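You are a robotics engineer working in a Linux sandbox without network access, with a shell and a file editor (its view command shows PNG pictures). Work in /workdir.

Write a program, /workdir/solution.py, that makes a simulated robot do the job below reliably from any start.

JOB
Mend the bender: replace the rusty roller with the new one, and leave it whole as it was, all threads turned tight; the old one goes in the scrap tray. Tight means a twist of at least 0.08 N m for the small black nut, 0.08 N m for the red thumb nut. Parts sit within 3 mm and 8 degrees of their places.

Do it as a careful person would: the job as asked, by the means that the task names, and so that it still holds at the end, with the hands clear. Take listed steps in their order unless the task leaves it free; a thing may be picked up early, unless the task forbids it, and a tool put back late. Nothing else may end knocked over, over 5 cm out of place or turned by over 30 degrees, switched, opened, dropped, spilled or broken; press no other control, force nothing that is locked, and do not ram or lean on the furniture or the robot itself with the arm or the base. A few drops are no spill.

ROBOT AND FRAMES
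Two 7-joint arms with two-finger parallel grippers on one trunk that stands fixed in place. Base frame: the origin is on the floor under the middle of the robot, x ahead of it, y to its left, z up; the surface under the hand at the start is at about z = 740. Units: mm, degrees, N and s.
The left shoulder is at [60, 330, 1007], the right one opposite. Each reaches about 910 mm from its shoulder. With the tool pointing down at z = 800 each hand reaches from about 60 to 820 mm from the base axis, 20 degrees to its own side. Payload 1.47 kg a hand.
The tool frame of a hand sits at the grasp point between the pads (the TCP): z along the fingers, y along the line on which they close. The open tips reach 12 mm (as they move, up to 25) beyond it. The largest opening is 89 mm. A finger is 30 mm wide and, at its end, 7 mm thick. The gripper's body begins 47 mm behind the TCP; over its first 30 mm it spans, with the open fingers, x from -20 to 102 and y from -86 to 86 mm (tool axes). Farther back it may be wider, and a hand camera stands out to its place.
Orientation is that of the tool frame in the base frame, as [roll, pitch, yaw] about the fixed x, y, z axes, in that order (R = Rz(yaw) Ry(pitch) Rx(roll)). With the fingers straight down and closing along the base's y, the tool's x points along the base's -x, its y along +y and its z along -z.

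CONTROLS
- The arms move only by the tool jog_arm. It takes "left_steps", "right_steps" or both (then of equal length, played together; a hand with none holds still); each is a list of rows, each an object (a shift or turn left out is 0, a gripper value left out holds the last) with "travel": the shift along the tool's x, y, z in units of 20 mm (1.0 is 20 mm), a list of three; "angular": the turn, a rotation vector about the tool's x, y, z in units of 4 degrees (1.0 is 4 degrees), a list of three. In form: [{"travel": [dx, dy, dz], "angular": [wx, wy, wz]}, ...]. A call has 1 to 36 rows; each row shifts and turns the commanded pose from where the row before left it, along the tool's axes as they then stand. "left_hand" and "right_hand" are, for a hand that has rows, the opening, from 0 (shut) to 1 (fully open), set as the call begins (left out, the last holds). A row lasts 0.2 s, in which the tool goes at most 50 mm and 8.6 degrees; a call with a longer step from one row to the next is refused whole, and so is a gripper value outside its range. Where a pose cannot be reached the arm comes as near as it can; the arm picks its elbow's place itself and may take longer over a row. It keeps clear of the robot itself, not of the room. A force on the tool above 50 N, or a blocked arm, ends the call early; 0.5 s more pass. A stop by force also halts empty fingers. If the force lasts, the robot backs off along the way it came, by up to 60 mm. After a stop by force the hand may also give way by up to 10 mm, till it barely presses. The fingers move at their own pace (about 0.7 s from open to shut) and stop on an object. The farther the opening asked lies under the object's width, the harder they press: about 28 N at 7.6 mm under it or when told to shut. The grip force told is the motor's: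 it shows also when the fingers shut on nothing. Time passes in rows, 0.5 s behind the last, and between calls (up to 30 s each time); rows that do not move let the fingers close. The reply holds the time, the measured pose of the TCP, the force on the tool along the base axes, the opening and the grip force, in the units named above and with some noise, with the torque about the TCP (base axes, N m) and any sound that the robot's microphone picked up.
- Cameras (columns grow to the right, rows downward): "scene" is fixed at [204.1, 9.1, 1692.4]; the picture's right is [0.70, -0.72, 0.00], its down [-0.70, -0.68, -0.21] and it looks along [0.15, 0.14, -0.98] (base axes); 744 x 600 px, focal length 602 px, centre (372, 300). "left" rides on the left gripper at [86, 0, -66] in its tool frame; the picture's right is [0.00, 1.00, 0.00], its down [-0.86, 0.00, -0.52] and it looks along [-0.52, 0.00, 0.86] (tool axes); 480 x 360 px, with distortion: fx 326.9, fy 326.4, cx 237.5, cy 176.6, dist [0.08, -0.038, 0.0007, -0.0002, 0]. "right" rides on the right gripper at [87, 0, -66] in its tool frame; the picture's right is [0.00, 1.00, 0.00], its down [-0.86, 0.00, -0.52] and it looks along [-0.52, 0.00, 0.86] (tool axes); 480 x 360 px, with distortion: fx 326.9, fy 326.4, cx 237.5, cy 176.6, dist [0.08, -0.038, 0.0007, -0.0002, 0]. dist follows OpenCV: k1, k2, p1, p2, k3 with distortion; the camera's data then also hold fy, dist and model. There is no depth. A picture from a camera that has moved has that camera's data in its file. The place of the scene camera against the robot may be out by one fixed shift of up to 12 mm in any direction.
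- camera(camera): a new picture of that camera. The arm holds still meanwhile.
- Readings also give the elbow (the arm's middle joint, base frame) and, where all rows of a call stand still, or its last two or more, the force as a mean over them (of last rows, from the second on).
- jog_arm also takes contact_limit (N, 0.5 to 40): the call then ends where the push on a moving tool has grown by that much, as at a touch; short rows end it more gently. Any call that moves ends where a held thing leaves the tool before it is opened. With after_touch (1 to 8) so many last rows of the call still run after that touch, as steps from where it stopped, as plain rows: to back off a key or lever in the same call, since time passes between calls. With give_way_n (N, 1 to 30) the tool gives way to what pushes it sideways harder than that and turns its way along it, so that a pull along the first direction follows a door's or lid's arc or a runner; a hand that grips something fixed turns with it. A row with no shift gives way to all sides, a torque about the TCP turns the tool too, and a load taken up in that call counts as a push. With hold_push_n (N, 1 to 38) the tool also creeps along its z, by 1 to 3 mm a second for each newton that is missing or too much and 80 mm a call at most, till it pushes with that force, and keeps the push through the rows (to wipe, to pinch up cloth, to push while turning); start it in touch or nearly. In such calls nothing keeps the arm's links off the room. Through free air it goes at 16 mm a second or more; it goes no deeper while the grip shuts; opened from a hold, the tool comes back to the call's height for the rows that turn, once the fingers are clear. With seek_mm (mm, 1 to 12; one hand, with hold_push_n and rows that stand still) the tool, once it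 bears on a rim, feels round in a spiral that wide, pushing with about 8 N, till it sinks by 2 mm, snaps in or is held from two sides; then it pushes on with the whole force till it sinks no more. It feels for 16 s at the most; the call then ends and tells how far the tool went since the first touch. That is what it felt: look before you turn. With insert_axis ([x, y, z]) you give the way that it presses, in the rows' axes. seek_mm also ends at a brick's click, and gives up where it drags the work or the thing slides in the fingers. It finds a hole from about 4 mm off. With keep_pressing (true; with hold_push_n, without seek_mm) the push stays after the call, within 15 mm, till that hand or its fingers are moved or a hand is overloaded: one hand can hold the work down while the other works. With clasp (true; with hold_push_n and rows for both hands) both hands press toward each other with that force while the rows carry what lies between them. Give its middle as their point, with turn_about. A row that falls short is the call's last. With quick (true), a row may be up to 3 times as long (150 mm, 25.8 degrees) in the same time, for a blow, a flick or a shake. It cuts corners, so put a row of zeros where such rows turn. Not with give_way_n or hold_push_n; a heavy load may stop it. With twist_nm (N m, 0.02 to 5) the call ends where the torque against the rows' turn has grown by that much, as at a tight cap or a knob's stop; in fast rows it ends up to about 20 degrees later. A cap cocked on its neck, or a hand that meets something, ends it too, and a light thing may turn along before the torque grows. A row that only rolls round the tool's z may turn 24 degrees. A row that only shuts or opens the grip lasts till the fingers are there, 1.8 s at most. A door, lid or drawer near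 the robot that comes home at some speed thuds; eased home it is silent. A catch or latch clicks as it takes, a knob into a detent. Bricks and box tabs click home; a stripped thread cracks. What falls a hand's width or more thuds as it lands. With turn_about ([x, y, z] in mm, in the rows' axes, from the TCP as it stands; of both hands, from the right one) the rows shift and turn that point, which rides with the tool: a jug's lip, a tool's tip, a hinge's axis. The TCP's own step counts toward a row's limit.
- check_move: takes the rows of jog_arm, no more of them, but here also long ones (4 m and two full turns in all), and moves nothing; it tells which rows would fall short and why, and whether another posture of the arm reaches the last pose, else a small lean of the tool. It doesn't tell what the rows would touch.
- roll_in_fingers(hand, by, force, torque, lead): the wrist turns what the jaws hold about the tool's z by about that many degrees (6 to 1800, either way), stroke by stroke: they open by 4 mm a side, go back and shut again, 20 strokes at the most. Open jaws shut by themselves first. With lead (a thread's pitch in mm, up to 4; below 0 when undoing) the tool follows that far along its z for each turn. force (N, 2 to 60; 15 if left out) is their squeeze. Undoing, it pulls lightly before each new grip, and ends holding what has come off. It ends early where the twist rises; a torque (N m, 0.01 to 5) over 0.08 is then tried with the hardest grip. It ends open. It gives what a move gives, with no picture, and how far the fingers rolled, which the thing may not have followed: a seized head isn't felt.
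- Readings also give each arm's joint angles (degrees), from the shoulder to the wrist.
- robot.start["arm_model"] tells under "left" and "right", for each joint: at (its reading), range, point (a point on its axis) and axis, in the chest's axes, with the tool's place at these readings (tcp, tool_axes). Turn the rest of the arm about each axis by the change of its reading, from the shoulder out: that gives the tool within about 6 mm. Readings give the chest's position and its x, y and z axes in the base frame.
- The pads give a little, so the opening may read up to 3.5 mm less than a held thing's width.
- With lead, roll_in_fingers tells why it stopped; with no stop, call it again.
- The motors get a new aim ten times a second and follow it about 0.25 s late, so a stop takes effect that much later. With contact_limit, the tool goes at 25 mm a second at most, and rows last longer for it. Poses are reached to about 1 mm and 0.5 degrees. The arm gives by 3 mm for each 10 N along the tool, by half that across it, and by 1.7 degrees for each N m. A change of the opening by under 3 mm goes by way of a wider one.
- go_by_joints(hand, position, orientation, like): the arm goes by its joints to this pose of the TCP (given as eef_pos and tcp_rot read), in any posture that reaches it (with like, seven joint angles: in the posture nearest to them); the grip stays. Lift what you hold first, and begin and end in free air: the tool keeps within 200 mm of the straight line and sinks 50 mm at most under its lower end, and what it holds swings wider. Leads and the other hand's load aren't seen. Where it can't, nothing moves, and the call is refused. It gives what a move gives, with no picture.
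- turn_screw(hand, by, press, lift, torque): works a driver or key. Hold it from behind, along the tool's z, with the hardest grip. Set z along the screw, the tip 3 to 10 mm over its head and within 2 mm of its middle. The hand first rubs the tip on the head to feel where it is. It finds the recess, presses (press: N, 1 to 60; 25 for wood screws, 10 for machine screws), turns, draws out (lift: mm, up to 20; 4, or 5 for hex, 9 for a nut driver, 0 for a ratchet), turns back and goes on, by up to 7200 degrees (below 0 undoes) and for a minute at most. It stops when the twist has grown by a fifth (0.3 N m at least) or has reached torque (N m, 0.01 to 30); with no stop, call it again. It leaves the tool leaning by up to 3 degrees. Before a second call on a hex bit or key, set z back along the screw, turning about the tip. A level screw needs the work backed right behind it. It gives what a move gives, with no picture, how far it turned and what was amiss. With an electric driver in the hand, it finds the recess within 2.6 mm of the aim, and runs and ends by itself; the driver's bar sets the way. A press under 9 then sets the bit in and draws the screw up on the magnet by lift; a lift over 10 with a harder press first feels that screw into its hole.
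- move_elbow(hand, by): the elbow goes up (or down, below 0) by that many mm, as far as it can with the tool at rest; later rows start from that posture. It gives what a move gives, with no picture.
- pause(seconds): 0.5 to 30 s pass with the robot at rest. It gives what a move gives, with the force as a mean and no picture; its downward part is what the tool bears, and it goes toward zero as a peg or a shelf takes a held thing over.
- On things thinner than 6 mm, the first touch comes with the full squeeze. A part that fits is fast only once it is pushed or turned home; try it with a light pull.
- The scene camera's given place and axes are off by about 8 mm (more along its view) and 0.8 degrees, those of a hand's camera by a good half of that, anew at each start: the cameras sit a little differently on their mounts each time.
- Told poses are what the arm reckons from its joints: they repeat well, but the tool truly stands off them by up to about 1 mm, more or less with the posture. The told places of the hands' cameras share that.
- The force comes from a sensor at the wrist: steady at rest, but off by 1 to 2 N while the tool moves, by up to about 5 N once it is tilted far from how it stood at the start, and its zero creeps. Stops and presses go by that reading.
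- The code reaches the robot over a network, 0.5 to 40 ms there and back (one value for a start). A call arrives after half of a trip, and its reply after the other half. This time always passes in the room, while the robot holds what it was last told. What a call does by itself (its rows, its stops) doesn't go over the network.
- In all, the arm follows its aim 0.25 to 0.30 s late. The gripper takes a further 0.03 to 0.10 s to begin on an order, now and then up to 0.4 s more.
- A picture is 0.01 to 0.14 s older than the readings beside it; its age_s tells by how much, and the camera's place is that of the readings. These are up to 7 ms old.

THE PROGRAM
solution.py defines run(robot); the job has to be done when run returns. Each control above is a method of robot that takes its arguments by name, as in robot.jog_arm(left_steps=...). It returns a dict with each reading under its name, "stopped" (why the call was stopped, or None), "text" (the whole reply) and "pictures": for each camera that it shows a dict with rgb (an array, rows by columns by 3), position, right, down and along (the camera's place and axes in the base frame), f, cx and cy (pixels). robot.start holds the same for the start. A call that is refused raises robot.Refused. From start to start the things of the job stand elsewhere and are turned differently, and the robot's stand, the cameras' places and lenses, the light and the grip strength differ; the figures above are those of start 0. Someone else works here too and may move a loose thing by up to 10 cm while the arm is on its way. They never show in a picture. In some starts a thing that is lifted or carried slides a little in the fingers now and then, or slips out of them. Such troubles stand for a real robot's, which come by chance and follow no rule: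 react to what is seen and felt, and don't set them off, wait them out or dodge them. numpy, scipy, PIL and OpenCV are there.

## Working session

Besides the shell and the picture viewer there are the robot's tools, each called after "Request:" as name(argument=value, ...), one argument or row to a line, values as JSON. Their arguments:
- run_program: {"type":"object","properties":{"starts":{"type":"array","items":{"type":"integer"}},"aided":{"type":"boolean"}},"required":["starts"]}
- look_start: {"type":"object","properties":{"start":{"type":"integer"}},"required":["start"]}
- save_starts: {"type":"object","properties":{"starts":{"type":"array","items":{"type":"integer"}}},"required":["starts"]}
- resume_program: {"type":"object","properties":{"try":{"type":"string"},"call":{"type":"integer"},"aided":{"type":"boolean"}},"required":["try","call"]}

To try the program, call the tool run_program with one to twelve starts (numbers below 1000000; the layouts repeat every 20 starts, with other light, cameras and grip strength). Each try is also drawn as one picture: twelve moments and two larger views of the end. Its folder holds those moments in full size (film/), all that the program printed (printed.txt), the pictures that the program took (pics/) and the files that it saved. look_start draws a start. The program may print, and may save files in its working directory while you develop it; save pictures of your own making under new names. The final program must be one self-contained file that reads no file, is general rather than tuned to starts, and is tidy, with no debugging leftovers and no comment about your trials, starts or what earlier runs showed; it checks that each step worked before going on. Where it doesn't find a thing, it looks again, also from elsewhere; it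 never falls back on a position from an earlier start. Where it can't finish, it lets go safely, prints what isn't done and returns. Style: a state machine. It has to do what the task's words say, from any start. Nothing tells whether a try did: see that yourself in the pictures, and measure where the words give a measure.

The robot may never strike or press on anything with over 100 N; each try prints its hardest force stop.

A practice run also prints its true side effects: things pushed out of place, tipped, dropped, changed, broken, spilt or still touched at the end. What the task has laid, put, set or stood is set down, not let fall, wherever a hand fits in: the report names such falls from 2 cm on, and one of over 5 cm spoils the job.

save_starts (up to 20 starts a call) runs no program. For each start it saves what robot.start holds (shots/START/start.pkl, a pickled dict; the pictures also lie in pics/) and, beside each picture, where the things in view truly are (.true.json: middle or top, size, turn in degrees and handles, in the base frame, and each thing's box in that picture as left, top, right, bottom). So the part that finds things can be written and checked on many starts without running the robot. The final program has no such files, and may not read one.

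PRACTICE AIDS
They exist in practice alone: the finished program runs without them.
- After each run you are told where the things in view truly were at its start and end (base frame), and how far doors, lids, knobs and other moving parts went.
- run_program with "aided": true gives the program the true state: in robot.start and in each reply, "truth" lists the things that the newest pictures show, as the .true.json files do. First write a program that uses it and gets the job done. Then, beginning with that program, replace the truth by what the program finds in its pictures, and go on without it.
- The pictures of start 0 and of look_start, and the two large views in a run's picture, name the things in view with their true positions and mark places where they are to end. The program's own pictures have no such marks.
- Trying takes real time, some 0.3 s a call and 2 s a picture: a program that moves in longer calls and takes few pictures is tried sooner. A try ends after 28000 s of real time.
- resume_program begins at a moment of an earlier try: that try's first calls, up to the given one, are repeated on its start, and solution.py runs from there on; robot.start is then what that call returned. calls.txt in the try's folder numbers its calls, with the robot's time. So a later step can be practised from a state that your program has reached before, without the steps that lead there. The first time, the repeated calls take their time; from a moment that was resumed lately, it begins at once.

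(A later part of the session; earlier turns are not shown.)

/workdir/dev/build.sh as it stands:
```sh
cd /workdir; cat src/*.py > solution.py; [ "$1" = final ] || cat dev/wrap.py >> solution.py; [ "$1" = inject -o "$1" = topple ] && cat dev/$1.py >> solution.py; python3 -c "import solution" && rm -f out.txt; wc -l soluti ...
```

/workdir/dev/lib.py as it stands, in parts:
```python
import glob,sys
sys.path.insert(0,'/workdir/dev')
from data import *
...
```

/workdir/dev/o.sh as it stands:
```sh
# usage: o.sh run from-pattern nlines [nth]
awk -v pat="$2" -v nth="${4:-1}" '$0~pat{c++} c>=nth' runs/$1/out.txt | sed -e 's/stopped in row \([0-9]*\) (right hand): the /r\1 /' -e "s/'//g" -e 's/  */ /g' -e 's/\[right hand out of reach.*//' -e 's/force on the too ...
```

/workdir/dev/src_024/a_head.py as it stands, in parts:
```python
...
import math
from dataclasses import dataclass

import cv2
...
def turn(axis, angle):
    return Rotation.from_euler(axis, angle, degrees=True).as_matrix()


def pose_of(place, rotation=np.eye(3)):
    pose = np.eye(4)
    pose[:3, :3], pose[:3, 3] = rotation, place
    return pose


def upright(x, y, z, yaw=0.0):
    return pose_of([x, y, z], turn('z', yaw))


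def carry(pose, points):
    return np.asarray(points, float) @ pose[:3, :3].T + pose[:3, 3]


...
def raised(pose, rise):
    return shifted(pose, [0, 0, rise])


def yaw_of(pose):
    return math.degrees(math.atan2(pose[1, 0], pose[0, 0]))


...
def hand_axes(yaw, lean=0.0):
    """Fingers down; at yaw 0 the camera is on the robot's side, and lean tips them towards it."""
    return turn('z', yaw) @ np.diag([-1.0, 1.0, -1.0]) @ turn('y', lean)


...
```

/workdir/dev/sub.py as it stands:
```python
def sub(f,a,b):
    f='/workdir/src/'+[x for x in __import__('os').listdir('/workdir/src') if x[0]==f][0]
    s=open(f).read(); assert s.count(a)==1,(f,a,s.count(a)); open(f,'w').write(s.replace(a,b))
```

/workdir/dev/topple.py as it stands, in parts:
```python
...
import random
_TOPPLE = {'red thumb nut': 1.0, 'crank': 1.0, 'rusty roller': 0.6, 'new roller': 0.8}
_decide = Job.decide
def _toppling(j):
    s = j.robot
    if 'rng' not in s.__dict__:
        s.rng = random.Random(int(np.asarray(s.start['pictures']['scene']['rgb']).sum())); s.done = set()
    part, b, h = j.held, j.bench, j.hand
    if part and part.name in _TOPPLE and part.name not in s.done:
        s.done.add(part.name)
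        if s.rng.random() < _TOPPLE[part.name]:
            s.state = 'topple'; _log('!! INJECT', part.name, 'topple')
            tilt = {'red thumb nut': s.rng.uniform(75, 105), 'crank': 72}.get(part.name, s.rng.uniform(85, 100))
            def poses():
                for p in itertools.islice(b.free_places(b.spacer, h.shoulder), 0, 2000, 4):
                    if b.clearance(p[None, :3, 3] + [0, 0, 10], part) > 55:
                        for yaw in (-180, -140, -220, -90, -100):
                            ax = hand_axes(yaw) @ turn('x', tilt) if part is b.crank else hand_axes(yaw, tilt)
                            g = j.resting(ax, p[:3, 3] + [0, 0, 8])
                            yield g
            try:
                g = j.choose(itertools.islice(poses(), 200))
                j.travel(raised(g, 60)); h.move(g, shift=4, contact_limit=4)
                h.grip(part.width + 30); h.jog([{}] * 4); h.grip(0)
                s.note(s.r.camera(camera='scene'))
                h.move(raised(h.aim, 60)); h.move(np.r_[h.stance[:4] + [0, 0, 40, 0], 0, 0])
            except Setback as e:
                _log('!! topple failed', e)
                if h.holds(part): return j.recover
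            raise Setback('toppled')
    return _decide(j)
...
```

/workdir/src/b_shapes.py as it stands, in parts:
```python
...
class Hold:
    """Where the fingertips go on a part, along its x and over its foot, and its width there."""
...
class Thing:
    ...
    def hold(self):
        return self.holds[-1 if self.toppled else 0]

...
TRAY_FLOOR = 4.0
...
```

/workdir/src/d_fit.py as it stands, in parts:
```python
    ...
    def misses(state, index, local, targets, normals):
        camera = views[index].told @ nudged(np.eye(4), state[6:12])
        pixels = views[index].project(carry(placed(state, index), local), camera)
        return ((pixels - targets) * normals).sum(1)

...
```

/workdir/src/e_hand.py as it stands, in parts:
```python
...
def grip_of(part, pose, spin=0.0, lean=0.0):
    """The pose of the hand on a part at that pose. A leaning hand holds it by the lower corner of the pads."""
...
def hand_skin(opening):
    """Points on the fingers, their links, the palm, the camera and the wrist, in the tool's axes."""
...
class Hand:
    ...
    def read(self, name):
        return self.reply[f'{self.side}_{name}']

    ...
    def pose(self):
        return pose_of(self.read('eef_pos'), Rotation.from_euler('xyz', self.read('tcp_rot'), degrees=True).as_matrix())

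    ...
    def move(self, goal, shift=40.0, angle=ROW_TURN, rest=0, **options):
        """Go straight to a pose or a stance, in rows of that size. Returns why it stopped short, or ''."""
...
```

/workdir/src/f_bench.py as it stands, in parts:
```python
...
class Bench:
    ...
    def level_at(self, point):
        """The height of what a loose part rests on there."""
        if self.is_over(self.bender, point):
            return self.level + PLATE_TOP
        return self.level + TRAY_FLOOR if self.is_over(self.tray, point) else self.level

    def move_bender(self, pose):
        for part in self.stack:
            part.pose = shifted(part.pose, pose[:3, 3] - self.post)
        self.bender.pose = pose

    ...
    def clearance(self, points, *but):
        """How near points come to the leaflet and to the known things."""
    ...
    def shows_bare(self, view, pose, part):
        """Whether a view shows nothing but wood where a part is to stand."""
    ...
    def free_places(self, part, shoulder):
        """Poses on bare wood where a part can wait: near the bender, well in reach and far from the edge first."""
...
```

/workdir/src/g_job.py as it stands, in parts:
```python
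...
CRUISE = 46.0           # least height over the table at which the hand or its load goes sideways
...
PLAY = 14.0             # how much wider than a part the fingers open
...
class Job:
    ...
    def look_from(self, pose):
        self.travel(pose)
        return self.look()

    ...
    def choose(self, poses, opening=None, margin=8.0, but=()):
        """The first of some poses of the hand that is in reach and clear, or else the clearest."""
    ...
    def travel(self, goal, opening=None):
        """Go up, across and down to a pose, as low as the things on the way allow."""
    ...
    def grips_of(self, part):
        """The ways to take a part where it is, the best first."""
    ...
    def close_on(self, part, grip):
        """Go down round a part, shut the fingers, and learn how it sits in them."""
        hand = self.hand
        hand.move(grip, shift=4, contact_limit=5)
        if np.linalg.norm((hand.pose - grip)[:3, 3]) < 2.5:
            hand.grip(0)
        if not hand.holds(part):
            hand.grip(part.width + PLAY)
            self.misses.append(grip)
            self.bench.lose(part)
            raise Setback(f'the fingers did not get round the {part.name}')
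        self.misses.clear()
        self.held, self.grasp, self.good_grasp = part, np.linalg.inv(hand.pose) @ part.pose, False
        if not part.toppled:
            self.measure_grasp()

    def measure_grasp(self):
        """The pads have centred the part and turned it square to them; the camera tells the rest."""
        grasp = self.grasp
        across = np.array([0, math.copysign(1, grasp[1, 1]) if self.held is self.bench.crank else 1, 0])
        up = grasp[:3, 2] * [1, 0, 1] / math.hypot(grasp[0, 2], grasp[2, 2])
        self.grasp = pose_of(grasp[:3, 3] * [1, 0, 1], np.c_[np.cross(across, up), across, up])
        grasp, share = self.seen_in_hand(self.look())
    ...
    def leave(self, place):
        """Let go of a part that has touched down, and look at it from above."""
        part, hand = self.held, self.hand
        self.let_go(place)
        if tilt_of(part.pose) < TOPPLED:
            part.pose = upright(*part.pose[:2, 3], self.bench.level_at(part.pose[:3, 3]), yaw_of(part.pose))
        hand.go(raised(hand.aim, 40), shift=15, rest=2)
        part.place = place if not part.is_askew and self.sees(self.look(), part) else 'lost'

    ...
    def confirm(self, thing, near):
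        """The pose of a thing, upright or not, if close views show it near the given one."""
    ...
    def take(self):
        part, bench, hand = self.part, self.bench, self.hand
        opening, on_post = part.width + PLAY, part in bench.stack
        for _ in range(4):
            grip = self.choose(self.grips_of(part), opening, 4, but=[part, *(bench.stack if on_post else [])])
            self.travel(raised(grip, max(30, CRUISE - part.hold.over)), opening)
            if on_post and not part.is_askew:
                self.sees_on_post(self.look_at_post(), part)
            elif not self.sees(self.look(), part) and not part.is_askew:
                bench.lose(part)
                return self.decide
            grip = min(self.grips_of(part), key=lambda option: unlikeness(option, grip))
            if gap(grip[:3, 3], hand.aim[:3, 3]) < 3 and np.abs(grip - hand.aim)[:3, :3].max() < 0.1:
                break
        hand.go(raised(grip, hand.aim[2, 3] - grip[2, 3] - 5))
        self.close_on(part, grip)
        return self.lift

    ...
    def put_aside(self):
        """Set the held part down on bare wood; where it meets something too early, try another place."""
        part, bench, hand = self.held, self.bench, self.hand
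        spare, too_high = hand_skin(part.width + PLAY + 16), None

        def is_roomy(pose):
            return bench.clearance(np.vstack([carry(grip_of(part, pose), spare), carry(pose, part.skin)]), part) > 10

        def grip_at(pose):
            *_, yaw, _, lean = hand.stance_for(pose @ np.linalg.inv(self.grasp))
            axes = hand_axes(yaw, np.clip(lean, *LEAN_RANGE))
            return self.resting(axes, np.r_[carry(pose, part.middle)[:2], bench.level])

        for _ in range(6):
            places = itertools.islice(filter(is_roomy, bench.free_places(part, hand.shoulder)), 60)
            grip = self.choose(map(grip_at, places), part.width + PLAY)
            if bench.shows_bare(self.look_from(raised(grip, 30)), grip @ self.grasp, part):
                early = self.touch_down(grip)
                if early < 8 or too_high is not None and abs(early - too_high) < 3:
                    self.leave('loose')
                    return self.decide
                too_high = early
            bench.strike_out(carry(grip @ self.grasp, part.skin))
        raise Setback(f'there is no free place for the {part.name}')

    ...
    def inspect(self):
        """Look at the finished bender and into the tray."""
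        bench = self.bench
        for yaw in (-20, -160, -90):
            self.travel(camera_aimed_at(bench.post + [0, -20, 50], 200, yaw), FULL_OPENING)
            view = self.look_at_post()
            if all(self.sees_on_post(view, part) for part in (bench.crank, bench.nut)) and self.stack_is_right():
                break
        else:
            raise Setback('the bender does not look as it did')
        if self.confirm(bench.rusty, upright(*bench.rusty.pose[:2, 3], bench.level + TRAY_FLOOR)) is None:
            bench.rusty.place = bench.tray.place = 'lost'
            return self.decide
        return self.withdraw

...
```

```bash
cd /workdir; sh dev/o.sh 025_start0 "STATE put_aside red" 45 3 | grep -v "check\|TRUTH" | head -34; sh dev/o.sh 025_start16 "STATE scrap" 16 1;  sh dev/o.sh 025_start16 "STATE put_aside rusty" 9 1
```

```text
STATE put_aside red thumb nut cpu 24
 #328 jog_ 2 t630 [506. 80.1 818.7 -90. 0.1 -16.2] F [-0.8, -0.3, -1.2] Mz 0.04 op 27.8 J7 -36.8 
 #329 jog_ 9 t632 [508.7 62. 818.8 -89.6 0. 50.1] F [2.6, 0.6, 0.5] Mz 0.29 op 27.8 J7 -109.0 
 #330 jog_ 3 t633 [507.9 62.2 803.1 -89.7 0.1 50.1] F [2.5, 0.9, 0.4] Mz 0.29 op 27.8 J7 -110.4 
 #331 pic 60
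 #333 jog_ 1 t634 [507.9 61.9 819.1 -89.7 -0. 50. ] F [2.4, 1.1, 0.2] Mz 0.27 op 27.8 J7 -108.7 
 #334 jog_ 7 t636 [ 503.8 -32.8 819.9 -134.4 0.3 50.1] F [1.4, 1.4, -0.8] Mz 0.0 op 27.8 J7 -98.8 
 #335 jog_ 3 t637 [ 503.4 -32. 802.8 -134.8 0.3 50.1] F [1.5, 1.4, -0.6] Mz 0.01 op 27.8 J7 -97.3 
 #336 pic 61
 #338 jog_ 1 t638 [ 503.5 -32.5 819. -134.8 0.3 50.1] F [1.5, 1.1, -1.1] Mz 0.02 op 27.8 J7 -98.3 
 #339 jog_ 6 t640 [448.1 -82.6 819.6 -89.6 -0. 50.5] F [2.5, 1.0, 0.2] Mz 0.29 op 27.8 J7 -122.6 
 #340 jog_ 3 t641 [447.9 -82. 802.7 -89.6 -0.1 50.2] F [2.6, 1.0, 0.4] Mz 0.3 op 27.8 J7 -124.2 
 #341 pic 62
 #344 jog_ 1 t642 [447.9 -82.4 818.7 -89.6 -0.1 50.2] F [2.6, 1.1, 0.4] Mz 0.3 op 27.8 J7 -122.4 
 #345 jog_ 12 t645 [503.7 145.2 819.9 -89.6 -0.1 50.2] F [2.5, 0.9, 0.5] Mz 0.28 op 27.8 J7 -100.6 
 #346 jog_ 19 t651 [ 502.4 145.9 820.9 -224.5 0.4 49.8] F [-0.8, 0.2, -1.2] Mz 0.03 op 27.8 J7 87.3 
 #347 jog_ 3 t652 [ 503.5 144.8 804. -224.6 0.4 49.9] F [-1.3, 0.3, -2.2] Mz 0.07 op 27.8 J7 88.3 
 #348 pic 63
 #349 jog_ 22 t658 [ 503.1 144.7 772.4 -224.6 0.4 49.9] F [-1.2, 0.2, -1.4] Mz 0.09 op 27.8 J7 89.8 {contact_limit: 2.5} r22 TOUCH
 #350 jog_ 1 t658 [ 503.1 144.7 772.3 -224.6 0.4 49.9] F [-1.1, 0.5, -1.9] Mz 0.03 op 41.4 J7 89.8 {right_hand: 0.47} 
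 #351 jog_ 5 t660 [ 503.5 145.1 811.8 -224.6 0.4 49.9] F [-1.4, 0.3, -2.1] Mz 0.07 op 41.4 J7 87.6 
 #352 pic 64
 settle red thumb nut [504.97 142.39 739.7 ] yaw -134.6 tilt 0.0 q 0.89
STATE take red thumb nut cpu 25
 #355 jog_ 20 t666 [504.6 141.6 812.5 -90.2 0.2 -0.2] F [-0.2, 0.0, 0.0] Mz 0.01 op 41.4 J7 -30.8 
 #356 jog_ 3 t668 [504.7 142.1 809.9 -90.2 0.2 -0.1] F [-0.1, 0.0, -0.2] Mz 0.01 op 41.4 J7 -30.8 {right_hand: 0.47} 
 #357 pic 65
 settle red thumb nut [505. 142.3 739.7] yaw -134.6 tilt 0.0 q 0.83
 #358 jog_ 1 t669 [505.1 142.2 804.7 -90.2 0.2 -0.1] F [0.0, 0.0, 0.1] Mz 0.01 op 41.4 J7 -30.7 
 #359 jog_ 10 t671 [505.5 142.6 767.2 -90.2 0.2 -0.1] F [0.0, 0.0, -0.1] Mz 0.01 op 41.4 J7 -30.1 {contact_limit: 5} 
STATE scrap rusty roller cpu 58
 #196 jog_ 5 t476 [372. -87.7 887.1 -90.9 -0.1 0.2] F [-0.5, 0.0, -1.6] Mz 0.01 op 14.1 J7 -54.6 
 TRUTH rusty roller [372.0, -88.0, 853.0] 179.0 tilt 0 [835.0, 871.0]
 #197 jog_ 20 t479 [ 366.2 120.9 887.6 -104.4 0.1 0.2] F [-1.3, 0.1, -0.1] Mz 0.01 op 0.0 J7 -12.0 r13 held thing left the tool; the commanded 
 TRUTH rusty roller [256.0, 92.0, 755.0] 135.0 tilt 120 [729.0, 781.0]
!! scrap: r13 held thing left the tool
STATE recover rusty roller cpu 58
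 #198 jog_ 1 t480 [ 367.5 119.8 887.9 -104.4 0.1 0.2] F [-0.5, -0.2, -0.1] Mz 0.01 op 28.1 J7 -12.2 {right_hand: 0.32} 
 #199 jog_ 10 t482 [ 367.8 120. 1073.9 -104.3 0.1 0.2] F [-0.8, 0.3, -0.2] Mz 0.01 op 28.1 J7 -15.1 
 #200 go_b 0 t483 [ 369.8 -18.9 1111.8 -115.1 -1.6 0.5] F [-0.3, 0.1, 0.0] Mz 0.0 op 28.1 J7 -20.3 
STATE search rusty roller cpu 58
 #202 jog_ 1 t485 [ 368.6 -18.4 1111.7 -115. -1.6 0.4] F [-0.5, 0.1, -0.1] Mz 0.01 op 88.8 J7 -20.2 {right_hand: 1.0} 
 #204 jog_ 12 t488 [ 328. 120.7 938.9 -180. 0.1 30.8] F [-1.2, -0.4, 0.0] Mz 0.04 op 88.8 J7 96.7 
 #205 pic 39
 #207 jog_ 10 t491 [ 261. 97.3 843.3 -134.9 0.2 -0.1] F [-0.3, 0.0, 0.1] Mz 0.01 op 88.8 J7 28.6 
 #208 pic 40
STATE put_aside rusty roller cpu 68
 #222 jog_ 4 t515 [ 262.5 97.6 862. -134.7 -0.1 -30.2] F [0.2, -0.1, 0.3] Mz 0.0 op 30.3 J7 19.4 
 TRUTH rusty roller [236.0, 27.0, 758.0] -164.0 tilt 0 [740.0, 776.0]
 #223 jog_ 12 t516 [ 287. 86.3 862.1 -134.8 -0.3 -30.2] F [1.0, -0.7, 0.4] Mz -0.05 op 0.0 J7 17.2 r3 held thing left the tool; the commanded 
!! put_aside: r3 held thing left the tool
STATE recover rusty roller cpu 68
 #224 jog_ 1 t517 [ 285.1 87.8 862.2 -134.7 -0.1 -30.2] F [0.0, -0.2, 0.5] Mz 0.0 op 53.3 J7 17.3 {right_hand: 0.6} 
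 #225 jog_ 11 t520 [ 285.6 87.8 1074.7 -134.7 -0.1 -30.1] F [0.0, -0.1, 0.3] Mz 0.0 op 53.3 J7 20.3 
 #226 go_b 0 t522 [ 369.1 -18.8 1111.1 -115.2 -1.4 0.2] F [-0.4, -0.2, 0.0] Mz 0.02 op 53.3 J7 -20.6 
```

```bash
cd /workdir; cat > /tmp/e5.py <<'EOF'
import sys; sys.path.insert(0,'/workdir/dev')
from sub import sub
sub('a','from dataclasses import dataclass\n','from dataclasses import dataclass, replace\n')
sub('f','''    def move_bender(self, pose):
''','''    def landing(self, part, pose):
        """Where a part comes to stand that is let go at a pose."""
        middle = carry(pose, part.middle)
        return upright(*middle[:2], self.level_at(middle), yaw_of(pose)) @ pose_of(-part.middle * [1, 1, 0])

    def move_bender(self, pose):
''')
sub('g','''            part.pose = upright(*part.pose[:2, 3], self.bench.level_at(part.pose[:3, 3]), yaw_of(part.pose))
''','''            part.pose = self.bench.landing(part, part.pose)
''')
sub('g','''        if self.confirm(bench.rusty, upright(*bench.rusty.pose[:2, 3], bench.level + TRAY_FLOOR)) is None:
''','''        if self.confirm(bench.rusty, bench.landing(bench.rusty, bench.rusty.pose)) is None:
''')
sub('g','''        spare, too_high = hand_skin(part.width + PLAY + 16), None

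        def is_roomy(pose):
            return bench.clearance(np.vstack([carry(grip_of(part, pose), spare), carry(pose, part.skin)]), part) > 10
''','''        standing = replace(part, toppled=False)
        spare, too_high = hand_skin(standing.width + PLAY + 16), None

        def is_roomy(pose):
            points = np.vstack([carry(grip_of(standing, pose), spare), carry(pose, part.skin)])
            return bench.clearance(points, part) > 10
''')
sub('g','bench.free_places(part, hand.shoulder)), 60)','bench.free_places(standing, hand.shoulder)), 120)')
sub('g','''            if bench.shows_bare(self.look_from(raised(grip, 30)), grip @ self.grasp, part):
''','''            if bench.shows_bare(self.look_from(raised(grip, 30)), bench.landing(part, grip @ self.grasp), part):
''')
sub('g','''        self.held, self.grasp, self.good_grasp = part, np.linalg.inv(hand.pose) @ part.pose, False
        if not part.toppled:
            self.measure_grasp()

    def measure_grasp(self):
        """The pads have centred the part and turned it square to them; the camera tells the rest."""
        grasp = self.grasp
        across = np.array([0, math.copysign(1, grasp[1, 1]) if self.held is self.bench.crank else 1, 0])
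        up = grasp[:3, 2] * [1, 0, 1] / math.hypot(grasp[0, 2], grasp[2, 2])
''','''        self.held, self.grasp, self.good_grasp = part, np.linalg.inv(hand.pose) @ part.pose, False
        if not (part is self.bench.crank and part.toppled):
            self.measure_grasp()

    def measure_grasp(self):
        """The pads have centred the part and turned it square to them; the camera tells the rest."""
        grasp = self.grasp
        across = np.array([0, math.copysign(1, grasp[1, 1]) if self.held is self.bench.crank else 1, 0])
        up = grasp[:3, 2] * [1, 0, 1] / math.hypot(grasp[0, 2], grasp[2, 2])
''')
sub('g','''        hand = self.hand
        hand.move(grip, shift=4, contact_limit=5)
''','''        hand, opening = self.hand, self.hand.opening
        hand.move(grip, shift=4, contact_limit=5)
''')
sub('g','''            hand.grip(part.width + PLAY)
            self.misses.append(grip)
''','''            hand.grip(opening)
            self.misses.append(grip)
''')
sub('g','''        opening, on_post = part.width + PLAY, part in bench.stack
        for _ in range(4):
            grip = self.choose(self.grips_of(part), opening, 4, but=[part, *(bench.stack if on_post else [])])
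            self.travel(raised(grip, max(30, CRUISE - part.hold.over)), opening)
''','''        on_post = part in bench.stack
        neighbours = bench.stack if on_post else [part]
        for _ in range(4):
            grip = self.choose(self.grips_of(part), part.width + PLAY, 4, but=neighbours)
            room = bench.clearance(carry(grip, hand_skin(part.width + PLAY)), *neighbours)
            opening = part.width + np.clip(PLAY + 2 * (room - 2), 4, PLAY)
            self.travel(raised(grip, max(30, CRUISE - part.hold.over)), opening)
''')
EOF
python3 /tmp/e5.py; python3 - <<'EOF'
s=open('/workdir/dev/topple.py').read()
s=s.replace("'crank': 72}","'crank': s.rng.uniform(80, 100)}").replace("{'red thumb nut': 1.0, 'crank': 1.0, 'rusty roller': 0.6, 'new roller': 0.8}","{'red thumb nut': 0.4, 'crank': 1.0, 'rusty roller': 0.7, 'new roller': 1.0}")
s=s.replace("ax = hand_axes(yaw) @ turn('x', tilt) if part is b.crank else hand_axes(yaw, tilt)","ax = hand_axes(yaw + 90) @ turn('x', sgn * tilt) if part is b.crank else hand_axes(yaw, tilt)")
s=s.replace("for yaw in (-180, -140, -220, -90, -100):","for yaw, sgn in itertools.product((-180, -140, -220, -90, -100), (1, -1)):")
s=s.replace("s.rng.uniform(85, 100))","s.rng.uniform(90, 105))")
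open('/workdir/dev/topple.py','w').write(s)
EOF
sh dev/build.sh topple; sh dev/o.sh 025_start12 "INJECT crank" 22 1
```

```text
1766 solution.py
!! INJECT crank topple
 #118 jog_ 18 t314 [ 487.5 -72.4 854.4 -180.2 71.8 -0.1] F [0.3, -0.2, -1.5] Mz 0.07 op 26.0 J7 -59.8 
 TRUTH crank [473.0, -65.0, 852.0] 176.0 tilt 72 [832.0, 872.0]
 #119 jog_ 15 t318 [ 487.9 -72.8 795.1 -180. 71.7 0. ] F [1.1, -0.5, -1.6] Mz 0.17 op 26.0 J7 -66.7 {contact_limit: 4} 
 TRUTH crank [473.0, -65.0, 793.0] 176.0 tilt 72 [773.0, 813.0]
 #120 jog_ 1 t319 [ 488.1 -72.6 795.3 -179.7 71.9 0.5] F [1.0, 1.0, 1.5] Mz 0.14 op 55.2 J7 -67.2 {right_hand: 0.63} 
 TRUTH crank [487.0, -36.0, 760.0] -178.0 tilt 0 [740.0, 781.0]
 #121 jog_ 4 t320 [ 488. -72.7 795.2 -179.7 71.9 0.5] F [1.1, 0.7, 2.0] Mz 0.14 op 54.7 J7 -67.2 
 #122 jog_ 1 t322 [ 487.9 -72.7 794.9 -180.1 72. -0.1] F [0.9, -0.1, -0.6] Mz 0.15 op 0.0 J7 -66.8 {right_hand: 0.0} 
 #123 jog_ 2 t322 [ 487. -73. 854.7 -180.2 72. -0. ] F [0.7, 0.0, -0.7] Mz 0.13 op 0.0 J7 -60.0 
 #124 jog_ 10 t325 [ 487.4 -73.6 894. -180.4 -0.1 0.1] F [0.1, -0.3, -1.3] Mz 0.01 op 0.0 J7 31.7 
!! decide: toppled
STATE recover crank cpu 11
 #125 jog_ 1 t326 [ 487.4 -72.9 894.4 -180.3 -0.1 0.2] F [0.6, -0.5, -0.9] Mz 0.01 op 40.0 J7 31.7 {right_hand: 0.45} 
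 #126 jog_ 10 t329 [ 487.5 -73.2 1074.3 -180.3 -0.1 0.2] F [0.4, -0.5, -0.7] Mz 0.01 op 40.0 J7 31.5 
 #127 go_b 0 t330 [ 368.8 -18.6 1111.5 -115.1 -1.9 0.5] F [1.1, -0.1, -0.6] Mz 0.0 op 40.0 J7 -19.7 
STATE search crank cpu 11
 #129 jog_ 1 t333 [ 369.3 -18.7 1111.4 -115.3 -1.8 0.5] F [0.8, 0.1, -1.0] Mz 0.01 op 88.3 J7 -19.7 {right_hand: 1.0} 
 #131 jog_ 12 t336 [ 466.5 -74.1 938.1 -179.6 -0.4 30.7] F [0.4, -0.1, -0.8] Mz 0.04 op 88.3 J7 62.8 
 #132 pic 24
 #134 jog_ 6 t338 [ 488.3 -34.8 841.4 -165.1 0.1 4.6] F [0.6, -0.1, -0.7] Mz 0.02 op 88.3 J7 28.6 
 #135 pic 25
```

```bash
cd /workdir; python3 - <<'EOF'
import sys; sys.path.insert(0,'/workdir/dev')
from sub import sub
sub('b','Hold(0, 0.0, 39.1)','Hold(0, -8.0, 39.1)')
sub('g','np.clip(PLAY + 2 * (room - 2), 4, PLAY)','np.clip(PLAY + 2 * (room - 2), 5, PLAY)')
EOF
sh dev/build.sh topple
```

```text
1766 solution.py
```

Request:
run_program(
  starts=[12,9,2,5,13,18],
  aided=true,
)

```text
start 12: the program ran to its end; ended at 550 s after 192 calls; force stops 0; side effects: none; picture: runs/026_start12/film.png
truly, at the start (base frame, mm): new roller middle [293.0, -115.0, 758.0], turned -124.0 degrees; brass guide roller middle [376.0, 53.0, 767.0], turned -90.0 degrees; brass guide roller middle [376.0, -13.0, 767.0], turned -90.0 degrees; crank middle [353.0, -15.0, 805.0], turned -90.0 degrees; small black nut middle [376.0, 53.0, 779.0], turned -90.0 degrees; small black nut middle [376.0, -13.0, 779.0], turned -90.0 degrees; red thumb nut middle [353.0, 20.0, 813.0], turned -90.0 degrees; rusty roller middle [353.0, 20.0, 778.0], turned -90.0 degrees; scrap top [386.0, 224.0, 744.0], turned -114.0 degrees; knob carton middle [433.0, -300.0, 752.0], turned -96.0 degrees; pickup carton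 middle [518.0, -290.0, 753.0], turned -86.0 degrees; scrap tray middle [386.0, 224.0, 754.0], turned -114.0 degrees; pick carton middle [353.0, -290.0, 749.0], turned -82.0 degrees; bender leaflet middle [658.0, 130.0, 873.0], turned -92.0 degrees; wax tin middle [273.0, -300.0, 749.0], turned -90.0 degrees; blue card box inner wall middle [403.0, -421.0, 741.0], turned to 0.0 degrees (shut 90.0, open 0.0)
truly, at the end (base frame, mm): new roller middle [293.0, -115.0, 758.0], turned -124.0 degrees; brass guide roller middle [376.0, 53.0, 767.0], turned -90.0 degrees; brass guide roller middle [376.0, -13.0, 767.0], turned -90.0 degrees; crank middle [315.0, -112.0, 751.0], turned -48.0 degrees; white spacer middle [472.0, -28.0, 745.0], turned 60.0 degrees; small black nut middle [376.0, 53.0, 779.0], turned -90.0 degrees; small black nut middle [376.0, -13.0, 779.0], turned -90.0 degrees; red thumb nut middle [460.0, 20.0, 746.0], turned 0.0 degrees; rusty roller middle [353.0, 20.0, 778.0], turned -90.0 degrees; scrap top [386.0, 224.0, 744.0], turned -114.0 degrees; bender leaflet middle [658.0, 130.0, 873.0], turned -92.0 degrees; scrap tray middle [386.0, 224.0, 754.0], turned -114.0 degrees
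truly, parts that move: blue card box inner wall turns from 90 (shut) to 0 (open) degrees: 0 at the start, 0 to 0 on the way, 0 at the end; blue card box wall top turns from 90 (shut) to 0 (open) degrees: 0 at the start, 0 to 0 on the way, 0 at the end; blue card box left front ear turns from 90 (shut) to 0 (open) degrees: -0 at the start, -0 to -0 on the way, -0 at the end
decide: toppled
take: no clear pose of the hand is in reach
Not done: the new roller is not on the post; the crank is not on the post; the white spacer is not on the post

start 9: the program ran to its end; ended at 626 s after 270 calls; force stops 0; side effects: none; picture: runs/026_start9/film.png
truly, at the start (base frame, mm): new roller middle [333.0, -187.0, 758.0], turned 58.0 degrees; brass guide roller middle [376.0, 53.0, 767.0], turned -90.0 degrees; brass guide roller middle [376.0, -13.0, 767.0], turned -90.0 degrees; crank middle [353.0, -14.0, 805.0], turned -90.0 degrees; white spacer middle [353.0, 20.0, 802.0], turned -90.0 degrees; small black nut middle [376.0, 53.0, 779.0], turned -90.0 degrees; small black nut middle [376.0, -13.0, 779.0], turned -90.0 degrees; red thumb nut middle [353.0, 20.0, 813.0], turned -90.0 degrees; rusty roller middle [353.0, 20.0, 778.0], turned -90.0 degrees; scrap top [307.0, 208.0, 744.0], turned -121.0 degrees; bender leaflet middle [621.0, 116.0, 873.0], turned -91.0 degrees; scrap tray middle [307.0, 208.0, 754.0], turned -121.0 degrees; pick carton middle [353.0, -290.0, 749.0], turned -82.0 degrees; knob carton middle [433.0, -300.0, 752.0], turned -96.0 degrees; wax tin middle [273.0, -300.0, 749.0], turned -90.0 degrees; pickup carton middle [518.0, -290.0, 753.0], turned -86.0 degrees
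truly, at the end (base frame, mm): new roller middle [353.0, 20.0, 778.0], turned 90.0 degrees; brass guide roller middle [376.0, 53.0, 767.0], turned -90.0 degrees; brass guide roller middle [376.0, -13.0, 767.0], turned -90.0 degrees; crank middle [404.0, 306.0, 760.0], turned -136.0 degrees; white spacer middle [459.0, -15.0, 745.0], turned -47.0 degrees; small black nut middle [376.0, 53.0, 779.0], turned -90.0 degrees; small black nut middle [376.0, -13.0, 779.0], turned -90.0 degrees; red thumb nut middle [459.0, 21.0, 746.0], turned 180.0 degrees; rusty roller middle [306.0, 208.0, 762.0], turned -115.0 degrees; scrap top [307.0, 208.0, 744.0], turned -121.0 degrees; scrap tray middle [307.0, 208.0, 754.0], turned -121.0 degrees; bender leaflet middle [621.0, 116.0, 873.0], turned -91.0 degrees
truly, parts that move: blue card box inner wall turns from 90 (shut) to 0 (open) degrees: 0 at the start, 0 to 0 on the way, 0 at the end; blue card box wall top turns from 90 (shut) to 0 (open) degrees: 0 at the start, 0 to 0 on the way, 0 at the end; blue card box front wall turns from 90 (shut) to 0 (open) degrees: -0 at the start, -0 to -0 on the way, -0 at the end; blue card box right front ear turns from 90 (shut) to 0 (open) degrees: -0 at the start, -0 to -0 on the way, -0 at the end; blue card box left front ear turns from 90 (shut) to 0 (open) degrees: -0 at the start, -0 to -0 on the way, -0 at the end
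decide: toppled
put_aside: there is no free place for the crank
put_aside: no clear pose of the hand is in reach
Not done: the crank is not on the post; the white spacer is not on the post; the red thumb nut is not on the p

start 2: the program ran to its end; ended at 2866 s after 832 calls; force stops 0; side effects: none; picture: runs/026_start2/film.png
truly, at the start (base frame, mm): new roller middle [536.0, -17.0, 758.0], turned 98.0 degrees; brass guide roller middle [426.0, 103.0, 767.0], turned -90.0 degrees; brass guide roller middle [426.0, 37.0, 767.0], turned -90.0 degrees; crank middle [403.0, 35.0, 805.0], turned -90.0 degrees; white spacer middle [403.0, 70.0, 802.0], turned -90.0 degrees; small black nut middle [426.0, 103.0, 779.0], turned -90.0 degrees; small black nut middle [426.0, 37.0, 779.0], turned -90.0 degrees; red thumb nut middle [403.0, 70.0, 813.0], turned -90.0 degrees; rusty roller middle [403.0, 70.0, 778.0], turned -90.0 degrees; scrap top [329.0, 254.0, 744.0], turned -68.0 degrees; scrap tray middle [329.0, 254.0, 754.0], turned -68.0 degrees; pick carton middle [403.0, -240.0, 749.0], turned -82.0 degrees; wax tin middle [323.0, -250.0, 749.0], turned -90.0 degrees; bender leaflet middle [703.0, 129.0, 873.0], turned -94.0 degrees; knob carton middle [483.0, -250.0, 752.0], turned -96.0 degrees; pickup carton middle [568.0, -240.0, 753.0], turned -86.0 degrees
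truly, at the end (base frame, mm): new roller middle [487.0, -87.0, 755.0], turned -135.0 degrees; brass guide roller middle [426.0, 103.0, 767.0], turned -90.0 degrees; brass guide roller middle [426.0, 37.0, 767.0], turned -90.0 degrees; crank middle [520.0, -111.0, 751.0], turned -117.0 degrees; white spacer middle [520.0, 104.0, 745.0], turned 91.0 degrees; small black nut middle [426.0, 103.0, 779.0], turned -90.0 degrees; small black nut middle [426.0, 37.0, 779.0], turned -90.0 degrees; red thumb nut middle [520.0, 67.0, 746.0], turned -90.0 degrees; rusty roller middle [328.0, 253.0, 762.0], turned 155.0 degrees; scrap top [329.0, 254.0, 744.0], turned -68.0 degrees; scrap tray middle [329.0, 254.0, 754.0], turned -68.0 degrees; bender leaflet middle [703.0, 129.0, 873.0], turned -94.0 degrees; pick carton middle [403.0, -240.0, 749.0], turned -82.0 degrees; knob carton middle [483.0, -250.0, 752.0], turned -96.0 degrees; pickup carton middle [568.0, -240.0, 753.0], turned -86.0 degrees
truly, parts that move: blue card box inner wall turns from 90 (shut) to 0 (open) degrees: 0 at the start, 0 to 0 on the way, 0 at the end; blue card box wall top turns from 90 (shut) to 0 (open) degrees: 0 at the start, 0 to 0 on the way, 0 at the end; blue card box left front ear turns from 90 (shut) to 0 (open) degrees: -0 at the start, -0 to -0 on the way, -0 at the end; blue card box front wall turns from 90 (shut) to 0 (open) degrees: -0 at the start, -0 to -0 on the way, -0 at the end; blue card box right front ear turns from 90 (shut) to 0 (open) degrees: -0 at the start, -0 to -0 on the way, -0 at the end
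decide: toppled
no close view from one side: no clear pose of the hand is in reach
search: the crank is not to be seen
Not done: the new roller is not on the post; the crank is not on the post; the white spacer is not on the post

start 5: the program ran to its end; ended at 783 s after 344 calls; force stops 0; side effects: none; picture: runs/026_start5/film.png
truly, at the start (base frame, mm): new roller middle [322.0, -108.0, 758.0], turned 178.0 degrees; brass guide roller middle [376.0, 53.0, 767.0], turned -90.0 degrees; brass guide roller middle [376.0, -13.0, 767.0], turned -90.0 degrees; crank middle [353.0, -14.0, 805.0], turned -90.0 degrees; white spacer middle [353.0, 20.0, 802.0], turned -90.0 degrees; small black nut middle [376.0, 53.0, 779.0], turned -90.0 degrees; small black nut middle [376.0, -13.0, 779.0], turned -90.0 degrees; red thumb nut middle [353.0, 20.0, 813.0], turned -90.0 degrees; rusty roller middle [353.0, 20.0, 778.0], turned -90.0 degrees; scrap top [403.0, 243.0, 744.0], turned -111.0 degrees; knob carton middle [433.0, -300.0, 752.0], turned -96.0 degrees; pick carton middle [353.0, -290.0, 749.0], turned -82.0 degrees; pickup carton middle [518.0, -290.0, 753.0], turned -86.0 degrees; scrap tray middle [403.0, 243.0, 754.0], turned -111.0 degrees; wax tin middle [273.0, -300.0, 749.0], turned -90.0 degrees; bender leaflet middle [638.0, 4.0, 873.0], turned -104.0 degrees
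truly, at the end (base frame, mm): new roller middle [353.0, 20.0, 778.0], turned 177.0 degrees; brass guide roller middle [376.0, 53.0, 767.0], turned -90.0 degrees; brass guide roller middle [376.0, -13.0, 767.0], turned -90.0 degrees; crank middle [351.0, -14.0, 805.0], turned -93.0 degrees; white spacer middle [353.0, 20.0, 802.0], turned -1.0 degrees; small black nut middle [376.0, 53.0, 779.0], turned -90.0 degrees; small black nut middle [376.0, -13.0, 779.0], turned -90.0 degrees; red thumb nut middle [353.0, 20.0, 813.0], turned -1.0 degrees; rusty roller middle [401.0, 244.0, 762.0], turned -120.0 degrees; scrap top [403.0, 243.0, 744.0], turned -111.0 degrees; scrap tray middle [403.0, 243.0, 754.0], turned -111.0 degrees; bender leaflet middle [638.0, 4.0, 873.0], turned -104.0 degrees
truly, parts that move: blue card box inner wall turns from 90 (shut) to 0 (open) degrees: 0 at the start, 0 to 0 on the way, 0 at the end
decide: toppled
The bender is mended and the rusty roller is in the scrap tray.

start 13: the program ran to its end; ended at 809 s after 338 calls; force stops 0; side effects: none; picture: runs/026_start13/film.png
truly, at the start (base frame, mm): new roller middle [298.0, 164.0, 758.0], turned 148.0 degrees; brass guide roller middle [426.0, 103.0, 767.0], turned -90.0 degrees; brass guide roller middle [426.0, 37.0, 767.0], turned -90.0 degrees; crank middle [403.0, 36.0, 805.0], turned -90.0 degrees; white spacer middle [403.0, 70.0, 802.0], turned -90.0 degrees; small black nut middle [426.0, 103.0, 779.0], turned -90.0 degrees; small black nut middle [426.0, 37.0, 779.0], turned -90.0 degrees; red thumb nut middle [403.0, 70.0, 813.0], turned -90.0 degrees; rusty roller middle [403.0, 70.0, 778.0], turned -90.0 degrees; scrap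 top [436.0, 294.0, 744.0], turned -118.0 degrees; knob carton middle [483.0, -250.0, 752.0], turned -96.0 degrees; pick carton middle [403.0, -240.0, 749.0], turned -82.0 degrees; pickup carton middle [568.0, -240.0, 753.0], turned -86.0 degrees; wax tin middle [323.0, -250.0, 749.0], turned -90.0 degrees; scrap tray middle [436.0, 294.0, 754.0], turned -118.0 degrees; bender leaflet middle [727.0, 140.0, 873.0], turned -81.0 degrees
truly, at the end (base frame, mm): new roller middle [403.0, 70.0, 778.0], turned 180.0 degrees; brass guide roller middle [426.0, 103.0, 767.0], turned -90.0 degrees; brass guide roller middle [426.0, 37.0, 767.0], turned -90.0 degrees; crank middle [403.0, 36.0, 805.0], turned -91.0 degrees; small black nut middle [426.0, 103.0, 779.0], turned -90.0 degrees; small black nut middle [426.0, 37.0, 779.0], turned -90.0 degrees; red thumb nut middle [403.0, 70.0, 813.0], turned -85.0 degrees; rusty roller middle [437.0, 290.0, 762.0], turned -121.0 degrees; scrap top [436.0, 294.0, 744.0], turned -118.0 degrees; scrap tray middle [436.0, 294.0, 754.0], turned -118.0 degrees; bender leaflet middle [727.0, 140.0, 873.0], turned -81.0 degrees
truly, parts that move: blue card box inner wall turns from 90 (shut) to 0 (open) degrees: 0 at the start, 0 to 0 on the way, 0 at the end; blue card box wall top turns from 90 (shut) to 0 (open) degrees: 0 at the start, 0 to 0 on the way, 0 at the end; blue card box right front ear turns from 90 (shut) to 0 (open) degrees: -0 at the start, -0 to -0 on the way, -0 at the end; blue card box left front ear turns from 90 (shut) to 0 (open) degrees: -0 at the start, -0 to -0 on the way, -0 at the end; blue card box front wall turns from 90 (shut) to 0 (open) degrees: -0 at the start, -0 to -0 on the way, -0 at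 the end
decide: toppled
The bender is mended and the rusty roller is in the scrap tray.

start 18: the program ran to its end; ended at 1281 s after 501 calls; force stops 0; side effects: none; picture: runs/026_start18/film.png
truly, at the start (base frame, mm): new roller middle [501.0, -9.0, 758.0], turned -2.0 degrees; brass guide roller middle [376.0, 53.0, 767.0], turned -90.0 degrees; brass guide roller middle [376.0, -13.0, 767.0], turned -90.0 degrees; crank middle [353.0, -15.0, 805.0], turned -90.0 degrees; white spacer middle [353.0, 20.0, 802.0], turned -90.0 degrees; small black nut middle [376.0, 53.0, 779.0], turned -90.0 degrees; small black nut middle [376.0, -13.0, 779.0], turned -90.0 degrees; red thumb nut middle [353.0, 20.0, 813.0], turned -90.0 degrees; rusty roller middle [353.0, 20.0, 778.0], turned -90.0 degrees; scrap top [397.0, 221.0, 744.0], turned -87.0 degrees; scrap tray middle [397.0, 221.0, 754.0], turned -87.0 degrees; knob carton middle [433.0, -300.0, 752.0], turned -96.0 degrees; pickup carton middle [518.0, -290.0, 753.0], turned -86.0 degrees; bender leaflet middle [640.0, 91.0, 873.0], turned -89.0 degrees
truly, at the end (base frame, mm): new roller middle [353.0, 20.0, 778.0], turned -90.0 degrees; brass guide roller middle [376.0, 53.0, 767.0], turned -90.0 degrees; brass guide roller middle [376.0, -13.0, 767.0], turned -90.0 degrees; crank middle [353.0, -14.0, 805.0], turned -91.0 degrees; white spacer middle [353.0, 20.0, 802.0], turned 144.0 degrees; small black nut middle [376.0, 53.0, 779.0], turned -90.0 degrees; small black nut middle [376.0, -13.0, 779.0], turned -90.0 degrees; red thumb nut middle [353.0, 20.0, 813.0], turned -61.0 degrees; rusty roller middle [397.0, 222.0, 762.0], turned -122.0 degrees; scrap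 top [397.0, 221.0, 744.0], turned -87.0 degrees; scrap tray middle [397.0, 221.0, 754.0], turned -87.0 degrees; bender leaflet middle [640.0, 91.0, 873.0], turned -89.0 degrees
truly, parts that move: blue card box inner wall turns from 90 (shut) to 0 (open) degrees: 0 at the start, 0 to 0 on the way, 0 at the end; blue card box wall top turns from 90 (shut) to 0 (open) degrees: 0 at the start, 0 to 0 on the way, 0 at the end; blue card box left front ear turns from 90 (shut) to 0 (open) degrees: -0 at the start, -0 to -0 on the way, -0 at the end
decide: toppled
no close view from one side: no clear pose of the hand is in reach
put_aside: there is no free place for the crank
The bender is mended and the rusty roller is in the scrap tray.
```

```bash
cd /workdir && ls src dev runs | head -100 && wc -l src/*.py && cat dev/build.sh
```

```text
dev:
base.py
base2.py
base3.py
build.sh
cam.py
crop.py
data.py
dims.py
drops.py
e1.py
e10.py
e11.py
e12.py
e2.py
e3.py
e4.py
e5.py
e6.py
e7.py
e8.py
e9.py
fk.py
inject.py
j6.pkl
j6.py
j6b.py
joints.py
lay.py
lib.py
m014.pkl
o.sh
rl.py
s1.py
scan.py
shape.py
shape_probe.py
sheet.py
show.py
src_019
src_024
story.py
sub.py
t1.py
t10.py
t11.py
t12.py
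t13.py
t2.py
t3.py
t4.py
t5.py
t6.py
t7.py
t8.py
t9.py
topple.py
wrap.py

runs:
002_start0
003_start0
004_start0
005_start0
006_start0
007_start0
008_start0
009_start0
010_start0
011_start0
012_start0
013_start0
013_start1
013_start13
013_start3
014_start0
014_start1
014_start11
014_start13
014_start15
014_start2
014_start3
014_start4
014_start6
014_start8
015_start0
015_start1
015_start11
015_start15
015_start4
015_start8
016_start0
017_start0
017_start2
017_start4
017_start9
018_start1
018_start10
018_start11
018_start13
   79 src/a_head.py
  169 src/b_shapes.py
  133 src/c_view.py
  227 src/d_fit.py
  185 src/e_hand.py
  143 src/f_bench.py
  718 src/g_job.py
 1654 total
cd /workdir; cat src/*.py > solution.py; [ "$1" = final ] || cat dev/wrap.py >> solution.py; [ "$1" = inject -o "$1" = topple ] && cat dev/$1.py >> solution.py; python3 -c "import solution" && rm -f out.txt; wc -l solution.py
```

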